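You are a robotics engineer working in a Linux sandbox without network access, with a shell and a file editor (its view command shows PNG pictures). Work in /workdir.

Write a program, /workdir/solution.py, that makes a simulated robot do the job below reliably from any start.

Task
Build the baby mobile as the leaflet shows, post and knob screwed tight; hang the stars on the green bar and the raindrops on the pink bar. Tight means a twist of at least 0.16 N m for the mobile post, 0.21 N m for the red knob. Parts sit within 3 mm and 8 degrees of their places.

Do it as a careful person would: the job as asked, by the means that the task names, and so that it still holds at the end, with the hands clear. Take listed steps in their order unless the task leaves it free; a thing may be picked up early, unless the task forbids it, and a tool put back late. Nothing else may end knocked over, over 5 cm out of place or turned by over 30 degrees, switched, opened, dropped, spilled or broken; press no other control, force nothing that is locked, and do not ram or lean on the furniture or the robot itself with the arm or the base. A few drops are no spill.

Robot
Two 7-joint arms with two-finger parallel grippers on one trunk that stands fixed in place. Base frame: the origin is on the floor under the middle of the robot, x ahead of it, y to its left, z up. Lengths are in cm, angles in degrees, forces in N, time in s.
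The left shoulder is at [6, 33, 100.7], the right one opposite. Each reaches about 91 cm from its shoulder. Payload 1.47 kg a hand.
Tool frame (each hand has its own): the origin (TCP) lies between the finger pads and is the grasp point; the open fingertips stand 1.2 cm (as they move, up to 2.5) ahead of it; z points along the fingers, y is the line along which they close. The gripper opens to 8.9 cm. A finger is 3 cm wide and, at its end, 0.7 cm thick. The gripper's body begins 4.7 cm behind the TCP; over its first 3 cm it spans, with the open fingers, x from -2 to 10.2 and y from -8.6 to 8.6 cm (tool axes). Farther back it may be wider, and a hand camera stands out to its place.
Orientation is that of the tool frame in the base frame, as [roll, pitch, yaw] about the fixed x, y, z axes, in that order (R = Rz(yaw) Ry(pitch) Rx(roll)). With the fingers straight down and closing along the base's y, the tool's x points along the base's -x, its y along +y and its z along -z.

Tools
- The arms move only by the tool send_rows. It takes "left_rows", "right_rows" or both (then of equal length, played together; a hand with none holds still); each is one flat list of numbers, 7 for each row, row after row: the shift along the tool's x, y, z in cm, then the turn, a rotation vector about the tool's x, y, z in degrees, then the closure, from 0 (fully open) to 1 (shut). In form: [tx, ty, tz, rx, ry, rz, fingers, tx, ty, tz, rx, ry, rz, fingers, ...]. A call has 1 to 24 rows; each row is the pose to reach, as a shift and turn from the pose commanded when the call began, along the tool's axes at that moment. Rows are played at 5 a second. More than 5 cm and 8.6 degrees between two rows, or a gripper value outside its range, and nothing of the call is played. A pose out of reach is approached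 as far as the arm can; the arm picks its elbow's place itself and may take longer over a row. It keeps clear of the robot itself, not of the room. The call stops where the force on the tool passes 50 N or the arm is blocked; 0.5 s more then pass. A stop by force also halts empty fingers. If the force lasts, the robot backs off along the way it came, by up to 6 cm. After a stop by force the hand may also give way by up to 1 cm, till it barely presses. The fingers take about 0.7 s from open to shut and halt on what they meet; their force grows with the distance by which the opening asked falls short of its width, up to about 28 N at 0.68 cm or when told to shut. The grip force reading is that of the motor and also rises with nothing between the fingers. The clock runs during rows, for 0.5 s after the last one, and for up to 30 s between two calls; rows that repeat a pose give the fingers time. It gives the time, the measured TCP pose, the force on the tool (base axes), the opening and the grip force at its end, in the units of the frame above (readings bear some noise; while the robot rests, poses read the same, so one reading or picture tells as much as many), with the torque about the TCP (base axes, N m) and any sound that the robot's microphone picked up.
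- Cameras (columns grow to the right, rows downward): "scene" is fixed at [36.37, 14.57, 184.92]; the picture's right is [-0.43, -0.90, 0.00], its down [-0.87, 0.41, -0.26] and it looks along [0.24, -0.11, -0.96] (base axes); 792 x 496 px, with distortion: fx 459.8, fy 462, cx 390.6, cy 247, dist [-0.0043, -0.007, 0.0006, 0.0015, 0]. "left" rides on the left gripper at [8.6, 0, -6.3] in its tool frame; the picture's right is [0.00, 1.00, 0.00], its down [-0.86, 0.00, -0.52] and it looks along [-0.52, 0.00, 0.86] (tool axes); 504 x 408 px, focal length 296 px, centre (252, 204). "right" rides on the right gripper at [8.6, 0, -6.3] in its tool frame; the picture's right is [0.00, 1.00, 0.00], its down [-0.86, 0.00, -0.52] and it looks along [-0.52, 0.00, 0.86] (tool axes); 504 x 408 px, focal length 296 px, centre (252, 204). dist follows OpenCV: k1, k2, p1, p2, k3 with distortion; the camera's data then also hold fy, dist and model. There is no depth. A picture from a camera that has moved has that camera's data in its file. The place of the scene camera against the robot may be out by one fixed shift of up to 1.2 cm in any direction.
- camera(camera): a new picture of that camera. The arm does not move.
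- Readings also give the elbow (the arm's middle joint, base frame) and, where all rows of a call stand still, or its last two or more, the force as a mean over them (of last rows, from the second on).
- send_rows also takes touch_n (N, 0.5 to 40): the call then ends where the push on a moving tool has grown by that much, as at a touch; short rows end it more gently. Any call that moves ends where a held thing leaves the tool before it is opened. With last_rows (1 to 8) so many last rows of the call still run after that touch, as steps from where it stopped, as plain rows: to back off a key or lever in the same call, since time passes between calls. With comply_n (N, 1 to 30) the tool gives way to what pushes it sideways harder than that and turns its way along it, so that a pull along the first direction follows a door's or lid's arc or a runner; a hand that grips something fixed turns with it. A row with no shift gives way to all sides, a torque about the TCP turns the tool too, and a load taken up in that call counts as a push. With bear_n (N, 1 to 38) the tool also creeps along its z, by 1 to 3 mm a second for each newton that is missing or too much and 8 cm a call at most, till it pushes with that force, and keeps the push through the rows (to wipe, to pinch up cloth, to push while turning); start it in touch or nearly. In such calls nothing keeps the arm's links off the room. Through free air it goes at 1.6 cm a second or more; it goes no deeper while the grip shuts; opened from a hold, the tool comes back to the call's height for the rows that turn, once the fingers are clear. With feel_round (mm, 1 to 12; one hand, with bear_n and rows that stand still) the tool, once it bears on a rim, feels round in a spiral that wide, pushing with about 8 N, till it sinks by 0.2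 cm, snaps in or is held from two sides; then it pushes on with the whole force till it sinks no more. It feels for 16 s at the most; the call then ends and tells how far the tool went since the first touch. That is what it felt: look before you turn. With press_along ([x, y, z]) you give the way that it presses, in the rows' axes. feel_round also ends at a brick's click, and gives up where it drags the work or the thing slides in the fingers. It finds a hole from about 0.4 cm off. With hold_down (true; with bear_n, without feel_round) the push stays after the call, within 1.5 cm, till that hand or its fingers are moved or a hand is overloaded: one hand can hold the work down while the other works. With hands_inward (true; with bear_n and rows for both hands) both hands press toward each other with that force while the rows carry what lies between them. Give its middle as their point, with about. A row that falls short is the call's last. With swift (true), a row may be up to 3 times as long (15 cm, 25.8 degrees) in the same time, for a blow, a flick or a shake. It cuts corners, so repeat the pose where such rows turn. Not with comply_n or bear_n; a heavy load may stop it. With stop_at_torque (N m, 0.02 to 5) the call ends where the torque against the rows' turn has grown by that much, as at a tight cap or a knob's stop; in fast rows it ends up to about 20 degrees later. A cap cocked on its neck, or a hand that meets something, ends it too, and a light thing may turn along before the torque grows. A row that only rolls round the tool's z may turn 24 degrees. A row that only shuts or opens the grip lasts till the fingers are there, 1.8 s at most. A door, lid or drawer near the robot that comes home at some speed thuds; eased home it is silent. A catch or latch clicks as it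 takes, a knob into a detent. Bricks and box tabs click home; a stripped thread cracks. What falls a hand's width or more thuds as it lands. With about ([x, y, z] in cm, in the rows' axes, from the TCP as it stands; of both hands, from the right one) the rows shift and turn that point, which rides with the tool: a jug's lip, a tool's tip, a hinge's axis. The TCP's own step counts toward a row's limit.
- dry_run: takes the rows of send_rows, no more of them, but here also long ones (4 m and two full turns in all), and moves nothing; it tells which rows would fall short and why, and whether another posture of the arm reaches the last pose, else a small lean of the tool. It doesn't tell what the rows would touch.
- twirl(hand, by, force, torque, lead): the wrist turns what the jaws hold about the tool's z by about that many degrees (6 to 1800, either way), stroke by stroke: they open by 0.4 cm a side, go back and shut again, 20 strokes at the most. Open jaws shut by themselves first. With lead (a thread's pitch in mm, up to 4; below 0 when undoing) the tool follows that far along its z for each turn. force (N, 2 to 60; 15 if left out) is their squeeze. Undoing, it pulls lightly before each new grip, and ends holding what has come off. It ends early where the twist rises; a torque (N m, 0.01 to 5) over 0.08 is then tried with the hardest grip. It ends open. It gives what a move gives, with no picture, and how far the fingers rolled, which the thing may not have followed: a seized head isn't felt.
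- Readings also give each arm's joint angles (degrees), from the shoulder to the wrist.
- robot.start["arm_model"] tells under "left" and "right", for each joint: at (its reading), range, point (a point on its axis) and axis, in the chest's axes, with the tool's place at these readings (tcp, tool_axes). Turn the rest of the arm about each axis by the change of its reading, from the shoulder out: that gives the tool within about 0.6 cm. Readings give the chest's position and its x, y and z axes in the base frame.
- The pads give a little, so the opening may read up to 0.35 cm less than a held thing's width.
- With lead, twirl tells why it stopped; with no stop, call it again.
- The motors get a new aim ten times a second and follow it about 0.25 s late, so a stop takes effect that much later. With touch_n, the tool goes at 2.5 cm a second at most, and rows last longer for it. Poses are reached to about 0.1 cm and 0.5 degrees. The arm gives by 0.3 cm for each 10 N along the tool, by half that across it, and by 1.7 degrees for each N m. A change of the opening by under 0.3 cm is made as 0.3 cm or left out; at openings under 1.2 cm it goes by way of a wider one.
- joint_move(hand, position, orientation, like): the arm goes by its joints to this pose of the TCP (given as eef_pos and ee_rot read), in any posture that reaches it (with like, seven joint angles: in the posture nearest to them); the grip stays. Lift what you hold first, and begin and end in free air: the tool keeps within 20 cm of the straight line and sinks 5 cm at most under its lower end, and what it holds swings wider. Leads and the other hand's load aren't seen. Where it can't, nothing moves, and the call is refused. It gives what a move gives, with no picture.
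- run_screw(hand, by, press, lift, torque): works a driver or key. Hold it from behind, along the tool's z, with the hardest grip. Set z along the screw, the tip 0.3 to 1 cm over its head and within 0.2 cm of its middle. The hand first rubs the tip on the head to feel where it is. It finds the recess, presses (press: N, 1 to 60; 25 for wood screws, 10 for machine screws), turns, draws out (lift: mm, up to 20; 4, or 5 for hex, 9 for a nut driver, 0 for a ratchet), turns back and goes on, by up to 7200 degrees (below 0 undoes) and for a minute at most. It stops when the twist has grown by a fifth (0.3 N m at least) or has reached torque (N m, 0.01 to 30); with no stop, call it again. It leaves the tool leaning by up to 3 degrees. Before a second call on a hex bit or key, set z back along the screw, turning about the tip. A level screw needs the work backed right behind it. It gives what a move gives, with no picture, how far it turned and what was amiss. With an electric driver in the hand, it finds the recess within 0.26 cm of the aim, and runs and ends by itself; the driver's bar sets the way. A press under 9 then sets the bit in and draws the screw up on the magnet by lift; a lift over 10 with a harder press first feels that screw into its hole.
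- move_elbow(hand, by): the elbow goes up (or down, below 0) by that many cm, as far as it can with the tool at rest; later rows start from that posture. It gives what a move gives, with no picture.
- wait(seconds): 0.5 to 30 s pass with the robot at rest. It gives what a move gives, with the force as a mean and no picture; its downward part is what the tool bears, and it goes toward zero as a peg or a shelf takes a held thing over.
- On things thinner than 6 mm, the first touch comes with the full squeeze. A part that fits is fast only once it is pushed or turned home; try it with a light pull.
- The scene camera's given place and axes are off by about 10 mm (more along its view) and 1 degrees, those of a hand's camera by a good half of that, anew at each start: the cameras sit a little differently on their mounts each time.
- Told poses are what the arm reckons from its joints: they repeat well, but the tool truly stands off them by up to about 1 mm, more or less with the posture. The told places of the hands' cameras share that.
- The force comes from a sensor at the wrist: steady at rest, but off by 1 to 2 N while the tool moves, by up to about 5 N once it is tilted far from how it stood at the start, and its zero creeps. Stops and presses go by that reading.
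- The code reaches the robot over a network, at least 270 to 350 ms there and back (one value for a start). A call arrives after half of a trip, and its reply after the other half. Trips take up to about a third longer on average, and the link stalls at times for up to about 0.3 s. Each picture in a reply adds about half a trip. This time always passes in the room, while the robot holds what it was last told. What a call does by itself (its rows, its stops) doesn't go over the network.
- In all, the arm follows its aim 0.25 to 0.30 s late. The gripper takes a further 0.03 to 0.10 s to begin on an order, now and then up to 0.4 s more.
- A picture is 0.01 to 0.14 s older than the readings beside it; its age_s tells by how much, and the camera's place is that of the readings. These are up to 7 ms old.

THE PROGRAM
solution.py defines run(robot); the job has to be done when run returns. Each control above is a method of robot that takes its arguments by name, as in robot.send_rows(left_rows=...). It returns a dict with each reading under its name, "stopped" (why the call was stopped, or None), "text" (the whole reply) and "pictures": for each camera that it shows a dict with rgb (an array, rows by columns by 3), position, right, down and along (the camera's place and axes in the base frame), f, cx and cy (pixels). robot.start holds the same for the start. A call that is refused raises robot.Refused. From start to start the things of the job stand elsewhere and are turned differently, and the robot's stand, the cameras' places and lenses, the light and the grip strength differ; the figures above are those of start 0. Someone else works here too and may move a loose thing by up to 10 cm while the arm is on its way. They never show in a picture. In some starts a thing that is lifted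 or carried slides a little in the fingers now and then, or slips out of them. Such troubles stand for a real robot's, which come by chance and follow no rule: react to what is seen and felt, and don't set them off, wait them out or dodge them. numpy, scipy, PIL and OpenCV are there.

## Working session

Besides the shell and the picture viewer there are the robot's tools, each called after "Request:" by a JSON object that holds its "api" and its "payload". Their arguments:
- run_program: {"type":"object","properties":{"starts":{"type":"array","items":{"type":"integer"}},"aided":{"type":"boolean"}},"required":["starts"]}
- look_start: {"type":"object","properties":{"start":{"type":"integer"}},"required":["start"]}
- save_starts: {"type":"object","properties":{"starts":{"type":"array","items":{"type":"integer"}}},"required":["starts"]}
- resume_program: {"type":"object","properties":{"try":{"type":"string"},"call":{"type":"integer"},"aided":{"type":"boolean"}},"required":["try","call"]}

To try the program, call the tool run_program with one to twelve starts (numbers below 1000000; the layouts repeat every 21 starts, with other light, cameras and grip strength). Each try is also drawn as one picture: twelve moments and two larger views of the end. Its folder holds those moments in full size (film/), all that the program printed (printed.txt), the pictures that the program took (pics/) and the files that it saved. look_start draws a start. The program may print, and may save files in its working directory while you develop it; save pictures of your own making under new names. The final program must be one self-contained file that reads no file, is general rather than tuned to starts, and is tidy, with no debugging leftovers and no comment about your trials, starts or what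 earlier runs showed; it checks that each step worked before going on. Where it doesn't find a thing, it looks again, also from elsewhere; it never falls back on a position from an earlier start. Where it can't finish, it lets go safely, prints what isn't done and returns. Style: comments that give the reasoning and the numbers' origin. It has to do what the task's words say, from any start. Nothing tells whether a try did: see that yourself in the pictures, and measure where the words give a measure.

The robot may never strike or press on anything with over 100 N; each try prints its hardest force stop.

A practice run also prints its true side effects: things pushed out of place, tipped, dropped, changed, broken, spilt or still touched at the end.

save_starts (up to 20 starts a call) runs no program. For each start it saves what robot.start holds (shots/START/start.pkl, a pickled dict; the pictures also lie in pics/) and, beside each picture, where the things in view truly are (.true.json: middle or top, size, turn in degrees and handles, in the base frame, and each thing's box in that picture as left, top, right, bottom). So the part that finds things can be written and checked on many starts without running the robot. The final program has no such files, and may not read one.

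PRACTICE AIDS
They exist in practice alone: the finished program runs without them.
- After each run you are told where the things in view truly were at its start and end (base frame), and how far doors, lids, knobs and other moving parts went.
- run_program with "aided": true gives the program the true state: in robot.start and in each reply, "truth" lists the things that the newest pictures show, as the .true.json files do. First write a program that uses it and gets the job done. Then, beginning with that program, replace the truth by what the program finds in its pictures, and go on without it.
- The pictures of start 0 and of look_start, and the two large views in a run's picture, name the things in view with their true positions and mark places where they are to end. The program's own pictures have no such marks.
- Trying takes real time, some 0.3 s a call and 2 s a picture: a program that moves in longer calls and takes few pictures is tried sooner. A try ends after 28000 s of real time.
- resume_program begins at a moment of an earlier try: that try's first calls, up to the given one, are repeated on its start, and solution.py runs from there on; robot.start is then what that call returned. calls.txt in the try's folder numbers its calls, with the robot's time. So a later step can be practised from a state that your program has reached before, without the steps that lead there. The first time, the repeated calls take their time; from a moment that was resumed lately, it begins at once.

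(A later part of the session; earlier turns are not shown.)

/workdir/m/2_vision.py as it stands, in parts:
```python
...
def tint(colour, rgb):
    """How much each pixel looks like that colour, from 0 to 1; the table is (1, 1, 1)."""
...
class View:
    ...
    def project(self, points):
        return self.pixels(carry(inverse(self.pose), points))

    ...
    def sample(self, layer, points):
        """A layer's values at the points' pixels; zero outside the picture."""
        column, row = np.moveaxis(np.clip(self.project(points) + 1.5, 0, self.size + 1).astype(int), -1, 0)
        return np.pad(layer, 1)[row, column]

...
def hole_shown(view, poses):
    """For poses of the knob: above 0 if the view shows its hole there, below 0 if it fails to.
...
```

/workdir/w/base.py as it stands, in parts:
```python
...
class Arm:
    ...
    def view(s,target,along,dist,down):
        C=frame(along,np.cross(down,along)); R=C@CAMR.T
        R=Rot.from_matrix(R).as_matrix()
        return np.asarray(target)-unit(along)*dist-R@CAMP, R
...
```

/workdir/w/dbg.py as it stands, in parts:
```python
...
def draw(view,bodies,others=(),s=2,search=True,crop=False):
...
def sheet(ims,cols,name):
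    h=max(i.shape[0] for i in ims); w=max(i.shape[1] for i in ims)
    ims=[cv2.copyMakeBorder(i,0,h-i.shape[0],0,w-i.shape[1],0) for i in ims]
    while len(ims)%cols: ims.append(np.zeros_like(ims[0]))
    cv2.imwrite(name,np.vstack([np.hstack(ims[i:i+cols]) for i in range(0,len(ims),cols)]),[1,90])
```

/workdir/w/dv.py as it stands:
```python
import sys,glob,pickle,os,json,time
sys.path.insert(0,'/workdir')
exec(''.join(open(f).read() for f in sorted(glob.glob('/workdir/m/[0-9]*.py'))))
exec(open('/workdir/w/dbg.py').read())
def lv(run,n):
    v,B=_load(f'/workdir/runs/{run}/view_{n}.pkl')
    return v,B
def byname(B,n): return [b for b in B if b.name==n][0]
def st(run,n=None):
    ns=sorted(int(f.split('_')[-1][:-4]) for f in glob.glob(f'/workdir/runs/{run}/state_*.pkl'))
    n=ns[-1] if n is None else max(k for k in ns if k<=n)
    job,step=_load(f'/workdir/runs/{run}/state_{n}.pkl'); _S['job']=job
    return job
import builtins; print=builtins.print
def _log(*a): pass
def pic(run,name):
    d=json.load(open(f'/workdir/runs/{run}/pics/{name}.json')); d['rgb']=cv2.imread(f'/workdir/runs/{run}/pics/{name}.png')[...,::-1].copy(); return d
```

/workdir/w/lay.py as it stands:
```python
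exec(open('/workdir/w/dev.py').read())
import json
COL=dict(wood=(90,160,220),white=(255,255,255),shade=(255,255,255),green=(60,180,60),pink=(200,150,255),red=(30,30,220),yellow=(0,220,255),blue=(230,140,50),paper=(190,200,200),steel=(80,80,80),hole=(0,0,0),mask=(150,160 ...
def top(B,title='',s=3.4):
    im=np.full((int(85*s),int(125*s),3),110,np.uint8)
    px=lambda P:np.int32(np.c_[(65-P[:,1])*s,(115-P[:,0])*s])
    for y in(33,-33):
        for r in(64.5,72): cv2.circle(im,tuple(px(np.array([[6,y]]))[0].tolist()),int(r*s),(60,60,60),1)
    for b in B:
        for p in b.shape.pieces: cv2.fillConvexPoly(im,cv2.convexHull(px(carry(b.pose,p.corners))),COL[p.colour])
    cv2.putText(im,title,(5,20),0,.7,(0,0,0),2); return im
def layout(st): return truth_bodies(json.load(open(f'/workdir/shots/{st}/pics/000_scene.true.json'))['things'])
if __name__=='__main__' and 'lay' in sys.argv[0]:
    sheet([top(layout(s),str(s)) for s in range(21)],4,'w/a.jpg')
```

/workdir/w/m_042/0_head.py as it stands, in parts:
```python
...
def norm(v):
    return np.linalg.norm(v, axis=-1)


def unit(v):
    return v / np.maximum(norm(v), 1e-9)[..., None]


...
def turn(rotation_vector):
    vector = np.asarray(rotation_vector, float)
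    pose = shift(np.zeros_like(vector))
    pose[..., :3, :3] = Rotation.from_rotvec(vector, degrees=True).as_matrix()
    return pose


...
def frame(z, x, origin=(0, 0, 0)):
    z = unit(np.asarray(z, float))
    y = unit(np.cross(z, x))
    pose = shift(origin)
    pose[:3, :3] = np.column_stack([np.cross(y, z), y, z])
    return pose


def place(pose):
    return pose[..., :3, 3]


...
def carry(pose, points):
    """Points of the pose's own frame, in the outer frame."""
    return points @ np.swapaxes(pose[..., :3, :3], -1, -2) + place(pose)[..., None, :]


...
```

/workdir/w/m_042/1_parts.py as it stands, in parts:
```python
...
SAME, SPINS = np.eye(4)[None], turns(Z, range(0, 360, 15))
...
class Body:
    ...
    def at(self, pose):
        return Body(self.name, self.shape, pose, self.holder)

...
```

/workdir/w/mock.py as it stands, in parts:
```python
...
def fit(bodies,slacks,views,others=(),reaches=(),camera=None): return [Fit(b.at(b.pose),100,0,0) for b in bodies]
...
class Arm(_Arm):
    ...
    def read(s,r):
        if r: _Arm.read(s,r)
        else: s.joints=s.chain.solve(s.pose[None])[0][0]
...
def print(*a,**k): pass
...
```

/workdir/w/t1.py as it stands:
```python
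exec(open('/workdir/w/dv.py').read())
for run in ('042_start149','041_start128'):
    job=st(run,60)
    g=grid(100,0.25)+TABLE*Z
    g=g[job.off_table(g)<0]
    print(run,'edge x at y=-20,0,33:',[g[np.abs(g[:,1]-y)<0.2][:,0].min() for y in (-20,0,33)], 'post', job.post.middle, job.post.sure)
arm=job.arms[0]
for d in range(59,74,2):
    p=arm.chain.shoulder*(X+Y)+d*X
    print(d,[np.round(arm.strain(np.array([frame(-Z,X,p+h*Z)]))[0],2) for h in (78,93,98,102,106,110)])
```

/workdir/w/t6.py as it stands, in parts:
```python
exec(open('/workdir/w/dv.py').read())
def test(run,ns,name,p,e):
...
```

```bash
cd /workdir && W=200 w/L 043_start152 365 392; W=200 w/L 043_start152 450 905 | grep -v "in hand\|held" | cut -c1-170
```

```text
[366] green bar 0.90 n 144 [5.89 -0.02 2.93] [-179.7 6.8 179.9] held 
[366] in hand [5.84 -0.01 3.03] [-179.9 7.1 179.9] first [5.91 -0. 2.] [-179.8 -0.5 -180.] 
[366] mobile [60.7 3.03 74.01] [0. 0. -2.5] 
[366] lower left green bar 
[371] send {touch_n: 2.5} stopped in row 23 (left hand): the force on the to [54.54 3.32 99.51] [180. -7.5 -2.9] F [-0.3 0.6 0.] T [-0.1 -0.07 -0.02] h=0.07
[375] misfit green bar [-0. 0. -0.02] [-0.2 -0.5 0.2] 
[375] === STEP 7 stack pink bar
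[375] take left pink bar 
[378] pink bar 0.97 n 178 [61.05 34.55 74.85] [-0. -0.2 91.9] 
[381] pink bar 0.97 n 364 [61.07 34.56 74.9] [-0.1 -0.1 92.] 
[383] send {touch_n: 5} stopped in row 11 (left hand): the force on the to [60.95 40.36 78.07] [-179.5 0.1 -87.8] F [-0.3 0.4 0.7] T [-0.09 -0.04 0.] 
[383] TROUBLE the left fingers met something < approach < take < fetch < stack
[384] === STEP 7 stack pink bar
[384] take left pink bar 
[387] pink bar 0.96 n 134 [61.79 39.46 74.82] [0. -0.1 -87.8] 
[390] pink bar 0.98 n 393 [61.83 39.45 74.9] [-0.1 0.1 -88.] 
[451] knob 0.96 n 113 [65.03 29.99 75.37] [-0. 0. -2.6] 
[457] grip left True 3.12/3.2 27.7 [65.03 29.99 77.46] [180. 0. -2.8] F [0.4 0.5 -0.5]
[462] bring left 
[463] SOUND [heard: thud]
[463] TROUBLE the knob slipped out of the fingers < send < play < travel < go < bring < start_thread < screw
[465] === STEP 8 screw knob 0.21
[465] find knob
[474] knob 0.93 n 116 [65.06 11. 75.67] [-180. 45.9 47.6] 
[474] start_thread knob
[474] move_aside knob 
[474] take left knob 
[479] knob 0.93 n 67 [65.07 11.09 75.65] [-180. 46. 43.6] 
[482] knob 0.84 n 126 [65.07 11.14 75.69] [-180. 46. 41.5] 
[488] grip left True 3.08/3.2 28.5 [65.15 12.14 78.06] [156.5 24.7 8.8] F [0.1 0.5 -0.5]
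[491] set_down left 
[497] send {touch_n: 3.0} stopped in row 11 (left hand): the force on the to [64.32 31.28 77.66] [-179.6 -19.9 -60.2] F [0. 0.9 -0.2] T [-0.15 -0.03 -0.03] h=-23.89
[501] knob 0.92 n 71 [65.13 29.92 75.43] [180. 0. -176.9] 
[501] move_aside knob 
[501] take left knob 
[505] knob 0.93 n 69 [65.04 29.58 75.4] [-180. -0. -180.] 
[508] knob 0.96 n 157 [65.01 29.57 75.45] [-179.9 -0.1 177.5] 
[514] grip left True 3.12/3.2 27.7 [65.67 30.59 77.6] [-179.9 29.9 57.5] F [0.1 0.4 -0.5]
[517] set_down left 
[523] send {touch_n: 3.0} stopped in row 13 (left hand): the force on the to [65.01 37.17 76.56] [-179.8 -60.2 -90.4] F [0.3 0.6 0.4] T [-0.07 0.02 -0.02] h=-24.05
[527] knob 0.93 n 64 [64.87 35.3 75.57] [-130.6 90. -40.8] 
[527] move_aside knob 
[527] take left knob 
[530] knob 0.92 n 54 [64.89 35.32 75.59] [-29.4 90. 61.7] 
[533] knob 0.96 n 121 [64.87 35.33 75.57] [-114. 90. -23.3] 
[539] grip left True 3.12/3.2 27.9 [64.85 37.53 76.84] [-179.9 -60.4 -89.6] F [0.1 0.3 -0.5]
[542] set_down left 
[547] send {touch_n: 3.0} stopped in row 9 (left hand): the force on the too [65.6 33.98 77.95] [-179.7 26.9 -59.4] F [-0.3 0.4 -0.5] T [-0.05 -0.04 -0.01] h=-23.65
[551] knob 0.85 n 74 [64.91 35.24 75.4] [179.9 -0. -177.8] 
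[551] move_aside knob 
[551] take left knob 
[554] knob 0.90 n 77 [64.91 34.59 75.45] [-179.9 -0. -179.4] 
[560] grip left True 3.12/3.2 27.5 [65.5 35.63 77.53] [-179.9 30.1 60.5] F [0. 0.7 -0.4]
[563] set_down left 
[568] send {touch_n: 3.0} stopped in row 13 (left hand): the force on the to [65.01 37.08 76.61] [-179.9 -59.7 -90.5] F [-0.1 0.1 0.3] T [0. -0.03 0.02] h=-23.99
[572] knob 0.90 n 66 [64.99 35.37 75.57] [-176.8 90. -86.7] 
[572] move_aside knob 
[572] take left knob 
[575] knob 0.92 n 56 [64.98 35.38 75.58] [24.3 90. 114.2] 
[578] knob 0.96 n 120 [65. 35.33 75.55] [-116. 90. -25.5] 
[584] grip left True 3.08/3.2 27.3 [64.95 37.52 76.78] [-179.5 -60.4 -90.] F [0. 0.6 -0.4]
[587] set_down left 
[592] send {touch_n: 3.0} stopped in row 7 (left hand): the force on the too [65.42 34.31 78.03] [-179.8 27.1 -60.1] F [0.3 0.6 0.3] T [-0.08 0.02 0.02] h=-23.46
[596] knob 0.92 n 62 [64.88 35.23 75.6] [180. 46. 118.8] 
[596] move_aside knob 
[596] take left knob 
[600] knob 0.93 n 70 [64.83 35.31 75.39] [179.9 -0. 177.9] 
[600] TROUBLE the knob cannot be taken as planned < take < move_aside < fetch < start_thread < screw
[601] === STEP 8 screw knob 0.21
[601] find foot
[612] foot 0.88 n 1025 [60.67 3.02 74.2] [0.1 -0.1 177.7] 
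[612] find knob
[621] knob 0.95 n 128 [64.9 35.17 75.5] [-179.9 -0. 179.6] 
[621] start_thread knob
[621] move_aside knob 
[621] take left knob 
[624] knob 0.93 n 66 [64.92 34.94 75.4] [-180. 0. -179.] 
[627] knob 0.93 n 143 [64.93 34.96 75.46] [-179.9 0. -178.7] 
[633] grip left True 3.12/3.2 27.5 [64.87 36.19 77.65] [-179.9 30.1 91.8] F [0.3 0.5 0.1]
[636] set_down left 
[643] send {touch_n: 3.0} stopped in row 14 (left hand): the force on the to [65.05 37.24 76.64] [179.9 -59.7 -89.9] F [0.3 1. 0.6] T [-0.03 0.01 -0.05] h=-24.00
[647] knob 0.91 n 65 [65.1 35.39 75.56] [-119.8 90. -28.9] 
[647] move_aside knob 
[647] take left knob 
[650] knob 0.92 n 55 [65.11 35.41 75.58] [5.6 90. 96.2] 
[653] knob 0.95 n 122 [65.1 35.38 75.55] [-112. 90. -20.5] 
[659] grip left True 3.08/3.2 28.1 [65.05 37.46 76.79] [179.8 -60.1 -88.7] F [0.1 0.5 0.1]
[662] set_down left 
[667] send {touch_n: 3.0} stopped in row 8 (left hand): the force on the too [65.69 33.96 77.89] [-179.8 30.1 -59.9] F [0.3 1. 0.5] T [-0.12 0.01 0.02] h=-23.58
[671] knob 0.83 n 58 [64.75 35.58 75.46] [0. 0. 3.] 
[671] take left knob 
[675] knob 0.94 n 72 [65.01 35. 75.39] [-180. -0.1 -179.] 
[675] TROUBLE the knob cannot be taken as planned < take < fetch < start_thread < screw
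[676] === STEP 8 screw knob 0.21
[676] start_thread knob
[676] move_aside knob 
[676] take left knob 
[679] knob 0.93 n 82 [64.88 34.69 75.43] [-179.9 -0. -179.1] 
[685] grip left True 3.08/3.2 28.2 [65.54 35.75 77.6] [179.5 30.4 60.6] F [0.3 0. 0.]
[688] set_down left 
[694] send {touch_n: 3.0} stopped in row 13 (left hand): the force on the to [65.03 37.07 76.68] [-179.8 -57.3 -90.1] F [0.3 0.4 0.5] T [-0.01 0.02 -0.05] h=-23.94
[698] knob 0.92 n 64 [65.32 35.36 75.58] [-82.5 90. 9.2] 
[698] move_aside knob 
[698] take left knob 
[702] knob 0.91 n 53 [65.28 35.41 75.59] [97.7 90. -173.6] 
[705] knob 0.96 n 119 [65.29 35.38 75.56] [168.8 90. -101.2] 
[711] grip left True 3.16/3.2 28.2 [65.27 37.49 76.78] [179.9 -60.1 -90.3] F [0.4 0.2 0.2]
[714] set_down left 
[719] send {touch_n: 3.0} stopped in row 12 (left hand): the force on the to [66.47 32.61 77.8] [-179.4 35.9 -59.4] F [0.3 0.7 0.4] T [-0.1 0.02 0.03] h=-23.99
[723] knob 0.63 n 42 [65.39 34.69 75.46] [-0. -0. 3.1] 
[723] take left knob 
[726] knob 0.93 n 71 [65.69 33.97 75.39] [-179.9 -0.1 -179.6] 
[726] TROUBLE the knob cannot be taken as planned < take < fetch < start_thread < screw
[727] === STEP 8 screw knob 0.21
[727] start_thread knob
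[727] move_aside knob 
[727] take left knob 
[730] knob 0.93 n 68 [65.76 33.79 75.4] [-180. 0. -178.3] 
[733] knob 0.93 n 151 [65.77 33.77 75.47] [-179.9 -0. 176.9] 
[739] grip left True 3.21/3.2 28.0 [65.89 35. 77.66] [180. 30. 86.9] F [0.6 0.4 0.1]
[742] set_down left 
[748] send {touch_n: 3.0} stopped in row 17 (left hand): the force on the to [65. 37.16 76.73] [-179.8 -58. -90.5] F [0.3 0.6 0.7] T [0.02 0.02 -0.03] h=-24.40
[752] knob 0.91 n 63 [65.58 35.35 75.56] [-140. 90. -48.5] 
[752] move_aside knob 
[752] take left knob 
[755] knob 0.92 n 55 [65.59 35.42 75.58] [-62.9 90. 28.3] 
[758] knob 0.95 n 120 [65.58 35.36 75.54] [-65.4 90. 25.6] 
[764] grip left True 3.08/3.2 28.0 [65.54 37.12 77.57] [-179.9 -60. -89.4] F [0.1 0.3 0.2]
[767] set_down left 
[772] send {touch_n: 3.0} stopped in row 6 (left hand): the force on the too [65.88 33.69 77.75] [-179.9 25.1 -60.3] F [0.7 0.6 0.6] T [-0.1 0.09 0.04] h=-23.43
[776] knob 0.92 n 64 [64.99 35.15 75.6] [-180. 46. 115.8] 
[776] move_aside knob 
[776] take left knob 
[781] knob 0.93 n 67 [65.07 35.03 75.4] [-180. -0. 179.7] 
[781] TROUBLE the knob cannot be taken as planned < take < move_aside < fetch < start_thread < screw
[782] === STEP 8 screw knob 0.21
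[782] find foot
[793] foot 0.89 n 1051 [60.68 2.99 74.2] [0.2 -0.1 177.6] 
[793] find knob
[802] knob 0.95 n 132 [65.02 35.1 75.52] [-179.9 -0. 178.6] 
[802] start_thread knob
[802] move_aside knob 
[802] take left knob 
[805] knob 0.93 n 70 [65.01 34.87 75.4] [-179.9 -0. 177.6] 
[808] knob 0.93 n 151 [65. 34.87 75.46] [-179.9 0. 177.9] 
[814] grip left True 3.12/3.2 27.4 [65.1 36.08 77.69] [179.7 30.2 87.8] F [0.2 0.6 0.4]
[817] set_down left 
[824] send {touch_n: 3.0} stopped in row 14 (left hand): the force on the to [64.98 37.22 76.61] [179.9 -59.8 -90.1] F [0.2 0.3 0.7] T [0.01 -0.01 -0.04] h=-24.00
[828] knob 0.93 n 66 [64.76 35.25 75.57] [-143. 90. -53.1] 
[828] move_aside knob 
[828] take left knob 
[831] knob 0.91 n 52 [64.78 34.99 75.4] [0. 0. 0.] 
[831] TROUBLE the knob cannot be taken as planned < take < move_aside < fetch < start_thread < screw
[832] === STEP 8 screw knob 0.21
[832] start_thread knob
[832] take left knob 
[835] knob 0.92 n 56 [64.69 35.01 75.6] [176.7 90. 85.4] 
[835] TROUBLE the knob cannot be taken as planned < take < fetch < start_thread < screw
[836] === STEP 8 screw knob 0.21
[836] start_thread knob
[836] move_aside knob 
[836] take left knob 
[839] knob 0.78 n 56 [64.86 35.99 75.19] [-179.5 90. 143.1] 
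[839] TROUBLE the knob cannot be taken as planned < take < move_aside < fetch < start_thread < screw
[840] === STEP 8 screw knob 0.21
[840] find foot
[852] foot 0.89 n 1022 [60.66 2.98 74.17] [0.2 -0.1 177.6] 
[852] find knob
[861] knob 0.93 n 115 [64.76 35. 75.7] [-168.5 90. 99.5] 
[861] start_thread knob
[861] move_aside knob 
[861] take left knob 
[865] knob 0.63 n 40 [64.77 35.48 75.58] [0.5 90. -89.4] 
[871] grip left True 3.12/3.2 28.1 [64.81 33.62 77.11] [179.9 30. -90.] F [0.4 1. 0.2]
[874] set_down left 
[880] send {touch_n: 3.0} stopped in row 16 (left hand): the force on the to [65.06 36.54 76.8] [180. -60. -90.2] F [0.1 0. 0.9] T [0.07 0. -0.01] h=-24.46
[884] knob 0.92 n 58 [65.06 35.15 75.36] [-0. -0. 1.7] 
[884] take left knob 
[887] knob 0.92 n 54 [65.06 35.01 75.39] [-0. 0. -1.7] 
[890] knob 0.96 n 110 [65.03 35.02 75.38] [-0. 0. -0.2] 
[896] grip left True 3.12/3.2 28.2 [65.04 35.03 77.54] [180. 0.3 0.1] F [0. 1. 0.2]
[901] bring left 
```

```bash
cd /workdir && cat > w/t2.py <<'EOF'
exec(open('/workdir/w/dv.py').read())
ims=[]
def dark(view,pose):
    ring = SPINS[::3, :3, 0]
    points = carry(pose, np.vstack([0.25 * ring, 0.85 * ring]) - 1.4 * Z)
    facing = np.sum(unit(place(pose) - place(view.pose)) * pose[:3, 2])
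    red = view.sample(view.rgb[..., 0], points)
    return np.array([1 - red[:8].min() / (np.percentile(red[8:],q) + 1e-3) for q in (50,25,14,0)]), round(facing,2), view.sample(tint('red', view.rgb), points[8:]).mean(), points
for n,p,ax in ((527,[64.87,35.3,75.6],-Y),(530,[64.87,35.3,75.6],-Y),(533,[64.87,35.33,75.6],-Y),(572,[64.99,35.37,75.6],-Y),(578,[65,35.33,75.6],-Y),(828,[64.76,35.25,75.6],-Y),(831,[64.76,35.25,75.6],-Y),(835,[64.76,35.25,75.6],-Y),(596,[64.88,35.23,75.4],-Z),(671,[65.01,35,75.4],-Z),(723,[65.69,33.97,75.4],-Z),(865,[64.77,35.2,75.6],-Y)):
    v,B=lv('043_start152',n); b=byname(B,'knob'); others=[x for x in B if x is not b and not x.holder]
    pose=frame(ax,X,p)
    f,=fit([b.at(pose)],[(1, 1, 0.3, 0.7, 0.7, 15)],[v],others,(0.4,0.2))
    g,=fit([b.at(pose@turn(180*X))],[(1, 1, 0.3, 0.7, 0.7, 15)],[v],others,(0.4,0.2))
    d=dark(v,f.body.pose)
    print(n,'true',f'{f.support:.2f} {f.rough*1e3:.1f}',f.body.middle,'flip',f'{g.support:.2f} {g.rough*1e3:.1f}',g.body.middle,d[:3],hole_shown(v,np.array([f.body.pose,g.body.pose])))
    c=v.project(np.array([p]))[0].astype(int); r=int(2.4*296/norm(p-place(v.pose)))
    im=np.pad(np.clip(v.rgb*128,0,255).astype(np.uint8),((r,r),(r,r),(0,0)))
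    im=cv2.resize(im[c[1]:c[1]+2*r,c[0]:c[0]+2*r],(300,300),interpolation=cv2.INTER_CUBIC)[...,::-1].copy()
    for q in v.project(d[3]): cv2.circle(im,tuple(int(x) for x in (q+.5-c+r)*150/r),1,(255,255,0),-1)
    cv2.putText(im,str(n),(2,14),0,0.5,(255,255,255)); ims.append(im)
sheet(ims,4,'w/o.jpg')
EOF
OMP_NUM_THREADS=1 python w/t2.py; cat w/drop.py; cat w/mock.py
```

```text
527 true 0.80 4.3 [64.87 35.12 75.47] flip 0.93 1.9 [64.87 35.24 75.46] (array([0.35, 0.23, 0.23, 0.17], dtype=float32), np.float64(0.44), np.float32(1.0)) [-0.15 -0.  ]
530 true 0.82 4.9 [64.9  35.14 75.54] flip 0.92 1.4 [64.9  35.28 75.54] (array([0.64, 0.58, 0.58, 0.5 ], dtype=float32), np.float64(0.62), np.float32(1.0)) [ 0.16 -0.  ]
533 true 0.80 4.2 [64.86 35.16 75.49] flip 0.93 1.6 [64.86 35.28 75.47] (array([0.43, 0.38, 0.38, 0.33], dtype=float32), np.float64(0.45), np.float32(1.0)) [-0.04 -0.  ]
572 true 0.84 3.6 [65.   35.15 75.43] flip 0.92 1.9 [65.   35.3  75.47] (array([0.45, 0.37, 0.29, 0.21], dtype=float32), np.float64(0.44), np.float32(0.9801776)) [-0.1 -0. ]
578 true 0.78 4.4 [65.01 35.14 75.48] flip 0.93 1.8 [65.01 35.25 75.46] (array([0.49, 0.44, 0.43, 0.4 ], dtype=float32), np.float64(0.45), np.float32(1.0)) [ 0.01 -0.  ]
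828 true 0.84 3.5 [64.76 35.08 75.49] flip 0.93 1.6 [64.76 35.2  75.48] (array([0.45, 0.42, 0.41, 0.38], dtype=float32), np.float64(0.45), np.float32(1.0)) [-0.01 -0.  ]
831 true 0.87 5.5 [64.79 35.07 75.51] flip 0.92 2.7 [64.78 35.23 75.52] (array([0.67, 0.63, 0.62, 0.61], dtype=float32), np.float64(0.62), np.float32(1.0)) [ 0.2 -0. ]
835 true 0.92 1.3 [64.68 35.01 75.58] flip 0.91 5.0 [64.67 35.04 75.58] (array([ 0.04, -0.02, -0.06, -0.15], dtype=float32), np.float64(-0.02), np.float32(0.7589388)) [-0. -0.]
596 true 0.86 5.0 [64.79 35.43 75.44] flip 0.93 2.0 [64.72 35.55 75.53] (array([0.91, 0.91, 0.91, 0.91], dtype=float32), np.float64(0.5), np.float32(0.60256016)) [ 0.18 -0.  ]
671 true 0.69 7.4 [64.89 35.34 75.44] flip 0.85 3.3 [64.85 35.41 75.57] (array([0.9, 0.9, 0.9, 0.9], dtype=float32), np.float64(0.45), np.float32(0.39763176)) [ 0.06 -0.  ]
723 true 0.54 11.6 [65.52 34.46 75.23] flip 0.59 6.5 [65.51 34.45 75.59] (array([0.86, 0.78, 0.76, 0.76], dtype=float32), np.float64(0.36), np.float32(0.4527178)) [ 0.04 -0.  ]
865 true 0.61 6.8 [64.76 35.54 75.55] flip 0.51 7.6 [64.76 35.68 75.55] (array([ 0.13, -0.17, -0.29, -0.34], dtype=float32), np.float64(-0.91), np.float32(0.90268046)) [-0.   -0.65]
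# dropped-part recovery in the belief-only mock: python w/drop.py part seed...
exec(open('/workdir/w/t1.py').read())
def prep(seed,name):
    j=job_of(seed%21); j.robot.rng=rng=np.random.default_rng(seed)
    sh=j.builder.chain.shoulder
    here=place(j.mobile.pose); d=level_distance(here,sh)
    if d>NEAR: j.mobile.pose=shift(unit((sh-here)*(X+Y))*(d-NEAR+0.5))@j.mobile.pose
    order=[j.post,j.drum,j.green,j.pink,j.knob]
    part={'post':j.post,'drum':j.drum,'green':j.green,'pink':j.pink,'knob':j.knob,'star':j.bodies[5],'rain':j.bodies[7]}[name]
    j.mobile.pose=j.mobile.pose@turn(rng.uniform(0,360)*Z)
    for b in order:
        if b is part: break
        j.add_to_mobile(b,PLACES[b.shape][0])
    for b in j.others(j.mobile,j.leaflet):
        if Room([j.mobile]).body_gap(b.pose[None],b.shape,False)[0]<0.6: scatter(j,b,b.middle,6,rng,False)
    w=rng.random()**2
    scatter(j,part,place(j.mobile.pose)*(1-w)+part.middle*w,6,rng,True)
    while os.environ.get('REST') and part.shape.rest_of(part.pose)!=int(os.environ['REST']): scatter(j,part,part.middle,1,rng,True)
    return j,part
def one(name,seed):
    j,part=prep(seed,name); LOG.clear(); t=time.process_time()
    d=f'{name} {seed} at {np.round(part.middle[:2])} d{level_distance(part.middle,place(j.mobile.pose)):.0f} rest {part.shape.rest_of(part.pose)}'
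    im=top(j.others(),f'{name} {seed}',2.4)
    step={'post':(j.screw,part,.16),'knob':(j.screw,part,.2),'star':(j.hang,STAR),'rain':(j.hang,RAINDROP)}.get(name,(j.stack,part))
    if name in('star','rain'): j.bodies.remove(j.bodies[j.bodies.index(part)+1])
    global ATTEMPTS; ATTEMPTS=3
    ok=j.attempt(*step)
    print('OK ' if ok else 'BAD',d,f'cpu {time.process_time()-t:.0f}:','; '.join(LOG).replace('. ',' ').replace('.]',']')[:700],flush=True)
    if not ok: cv2.imwrite(f'/workdir/w/drop_{name}_{seed}.jpg',im)
if 'drop' in sys.argv[0]:
    for name in sys.argv[1].split(','):
        for s in range(int(sys.argv[2]),int(sys.argv[3])): one(name,s)
# belief-only simulation of the planner: python w/mock.py seed...   (seed%21 = layout; seed>=21: perturbed + drops)
import sys,glob,pickle,os,json,time,types,traceback
exec(open('/workdir/w/lay.py').read())
LOG=[]
def log(*a): LOG.append(' '.join(map(str,a)))
def fit(bodies,slacks,views,others=(),reaches=(),camera=None): return [Fit(b.at(b.pose),100,0,0) for b in bodies]
_Arm=Arm
class Arm(_Arm):
    def rest(s): pass
    def look(s): return types.SimpleNamespace(camera=s.camera,tool=s.pose)
    def send(s,poses,**o):
        poses=np.array(poses); J=s.chain.follow(poses,s.joints); s.robot.rows+=len(poses)
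        if J is None:
            j,st=s.chain.solve(poses[-1:])
            log('  !follow',s.side,np.round(place(poses[-1]),1),np.round(s.joints),st,[f.name for f in traceback.extract_stack()[-5:-1]])
            if st[0]==np.inf: return None
            J=j
        s.pose,s.joints=poses[-1],J[-1]
        if s.closure<1: s.gap=OPEN*(1-s.closure)
        job=s.robot.job
        if s.held and s.held is not job.mobile and len(poses)>8 and s.robot.drops and s.robot.rng.random()<0.04 and 'touch_n' not in o:
            s.robot.drops-=1; lost=s.unload(); s.gap=0
            where=place(poses[s.robot.rng.integers(len(poses))]); scatter(job,lost,where,4,s.robot.rng,True); lost.sure=False
            log('  DROP',lost.name,np.round(lost.middle),lost.shape.rest_of(lost.pose)); raise Trouble('slipped')
    def feel(s,goal,step=0.2,force=3.0):
        if step==0.12 and s.held: s.send(straight(s.pose,shift(2.5*Z)@goal,1,2),touch_n=1); return True
        s.send(straight(s.pose,goal,1,2),touch_n=1); return False
    def grip(s,w): s.closure=1.0; s.gap=w; return True
    def park(s): s.pose=s.parking; s.joints=s.chain.solve(s.pose[None])[0][0]; s.parked=True
    def read(s,r):
        if r: _Arm.read(s,r)
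        else: s.joints=s.chain.solve(s.pose[None])[0][0]
def scatter(job,b,where,r,rng,anyrest):
    room=Room(job.others(b))
    for k in range(3000):
        p=where*(X+Y)+TABLE*Z+rng.normal(size=3)*(X+Y)*(r*(1+k/100))
        rest=b.shape.rests[rng.integers(len(b.shape.rests)) if anyrest else b.shape.rest_of(b.pose)]
        if b.shape is POST: rest=POST.rests[1]
        if b.shape in (STAR,RAINDROP): rest=b.shape.rests[0]
        pose=shift(p)@turn(rng.uniform(0,360)*Z)@rest
        c=carry(pose,b.shape.centre[None])[0]
        inside=any(o.shape.distance(carry(inverse(o.pose),c[None]))[0]<0 for o in job.others(b))
        if room.body_gap(pose[None],b.shape,False)[0]>0.4 and not inside and job.off_table(p)<(-8 if b.shape is FOOT else -2) and min(level_distance(p,a.chain.shoulder) for a in job.arms)<82 and carry(inverse(job.leaflet.pose),p[None])[0,1]<-2: b.pose=pose; return
class Robot:
    class Refused(Exception): pass
    def move_elbow(s,**k): return None
_Job=Job
class Job(_Job):
    def survey(s):
        r=s.robot; r.job=s
        for a in s.arms: a.park(); a.fingers(OPEN)
        P=pickle.load(open(f'/workdir/w/lay{r.seed%21}.pkl','rb'))
        for b in s.bodies:
            k=[n for n,p in P].index({'green bar':'green','pink bar':'pink','raindrop':'drop'}.get(b.name,b.name)); b.pose=P.pop(k)[1]; b.sure=True
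        pic=r.start['pictures']['scene']; base=carry(s.leaflet.pose,np.array([(x,y,0) for x in(-19,19) for y in(2,17)]))
        s.table=table_sides(View(pic,Camera(pic)),np.vstack([base,*(b.middle for b in s.bodies[1:])]))
        if len(s.table)>200: s.table=np.array([[-1,0,51.],[1,0,-123],[0,1,-64],[0,-1,-66]])
        if r.seed>=21:
            for k in r.rng.choice(10,3,replace=False)+1: scatter(s,s.bodies[k],s.bodies[k].middle,5,r.rng,False)
        r.pics=[top(s.others(),str(r.seed),2.4)]
    def refresh(s,*a): pass
    def scene(s): return None
    def sight(s,b,v): b.sure=True
    def sought(s,b,*a): return Fit(b.at(b.pose),100,0,0)
    def perched(s,*a): return []
    def turned(s,pose,*a): return Fit(s.mobile.at(pose),100,0,0)
    def lower(s,arm,part,seat,home=0.3): arm.line(s.over_seat(part,seat,0))
    def stroke(s,part,*a): s.builder.send(s.builder.pose@turns(Z,range(20,281,20))); return 280,1.0
    def review(s): pass
    def attempt(s,step,*a):
        def f(*a):
            t=time.process_time()
            try: step(*a)
            except Trouble as e: log('  TROUBLE',step.__name__,e,[f.name for f in traceback.extract_tb(e.__traceback__)][2:]); raise
            finally:
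                if time.process_time()-t>25: log('  slow',step.__name__,round(time.process_time()-t))
        ok=_Job.attempt(s,f,*a)
        if step.__name__=='make_room' or not ok: s.robot.pics.append(top(s.others(),'' if ok else 'FAIL',2.4))
        return ok
    def set_down(s,arm,pose): b=arm.held; _Job.set_down(s,arm,pose); log('aside',b.name,arm.side[0],np.round(b.middle[:2]),b.shape.rest_of(pose))
    def turn_over(s,b): _Job.turn_over(s,b); log('over',np.round(b.middle[:2]),round(heading(b.pose[:3,0])))
    def push(s,b,*a): log('push',b.name,np.round(b.middle[:2])); _Job.push(s,b,*a)
    def slide_foot(s,lane): _Job.slide_foot(s,lane); log('foot',np.round(s.mobile.middle[:2]))
    def turn_by_knob(s,a): log('turn',round(a)); p=s.mobile.pose; _Job.turn_by_knob(s,a); s.mobile.pose=p@turn(-a*Z)
    def give_up(s): log('FAILED')
import builtins
def print(*a,**k): pass
def go(seed):
    r=Robot(); r.seed=seed; r.start=pickle.load(open(f'/workdir/shots/{seed%21}/start.pkl','rb')); r.rows=0; r.rng=np.random.default_rng(seed); r.drops=2*(seed>=21)
    LOG.clear(); t=time.process_time()
    try: run(r)
    except Exception: log(traceback.format_exc())
    builtins.print(f'#{seed}',f'cpu {time.process_time()-t:.0f} rows {r.rows}:','; '.join(LOG).replace('. ',' ').replace('.]',']'),flush=True)
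    sheet(r.pics,3,f'/workdir/w/mock{seed}.jpg')
    return r
if __name__=='__main__' and 'mock' in sys.argv[0]:
    for s in sys.argv[1:]: go(int(s))
```

View /workdir/w/o.jpg

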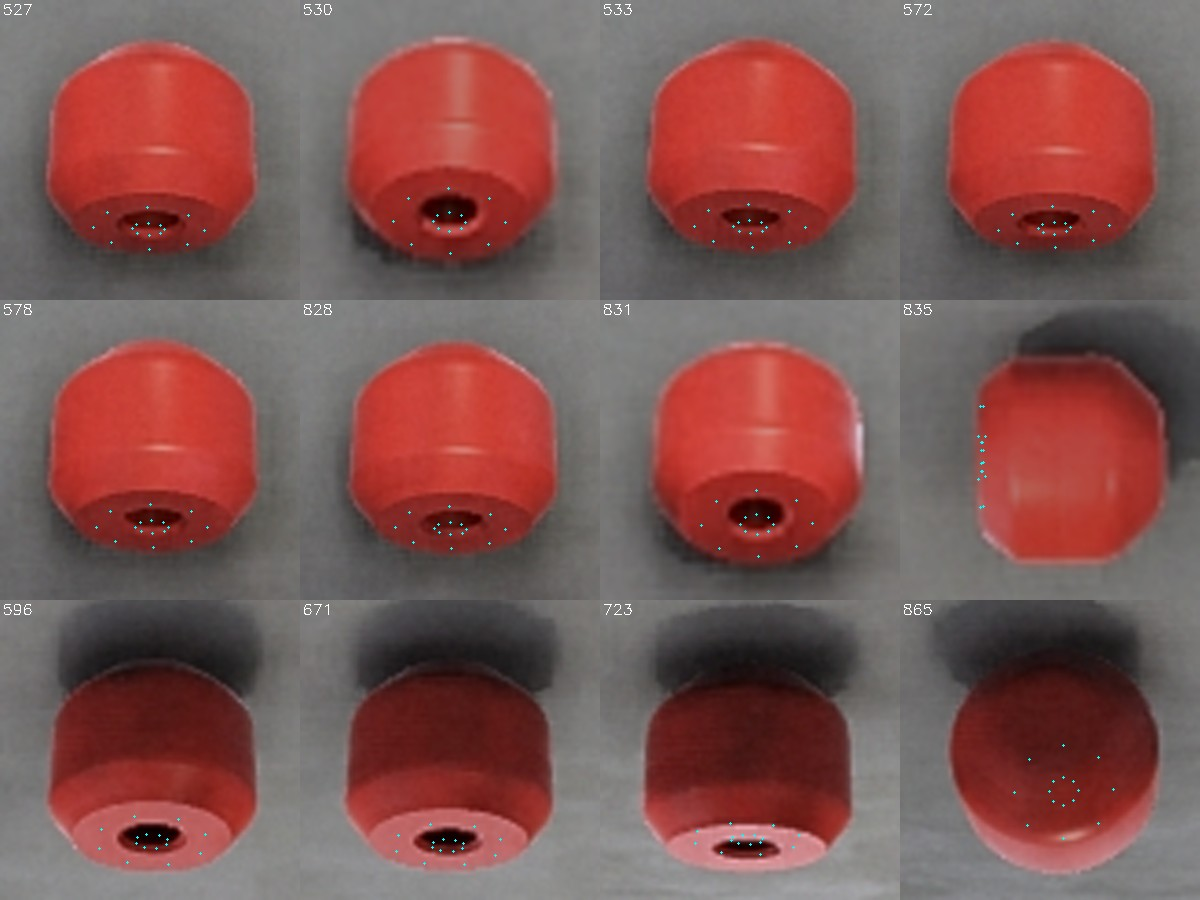

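```bash
cd /workdir && cat > w/t2.py <<'EOF'
exec(open('/workdir/w/dv.py').read())
ims=[]
for n,p,ax in ((533,[64.87,35.33,75.6],-Y),(530,[64.87,35.3,75.6],-Y),(835,[64.76,35.25,75.6],-Y),(596,[64.88,35.23,75.4],-Z)):
  for k in (0,180):
    v,B=lv('043_start152',n); b=byname(B,'knob'); others=[x for x in B if x is not b and not x.holder]
    pose=frame(ax,X,p)@turn(k*X)
    f,=fit([b.at(pose)],[(1, 1, 0.3, 0.7, 0.7, 15)],[v],others,(0.4,0.2))
    im=draw(v,[f.body],others,s=6,crop=True); im=cv2.resize(im,None,fx=380/im.shape[1],fy=380/im.shape[1])
    cv2.putText(im,f'{n} {k} {f.support:.2f} {f.rough*1e3:.1f}',(2,14),0,0.5,(255,255,255)); ims.append(im)
sheet(ims[::2]+ims[1::2],4,'w/o.jpg')
EOF
OMP_NUM_THREADS=1 python w/t2.py
```

```text
(no output)
```

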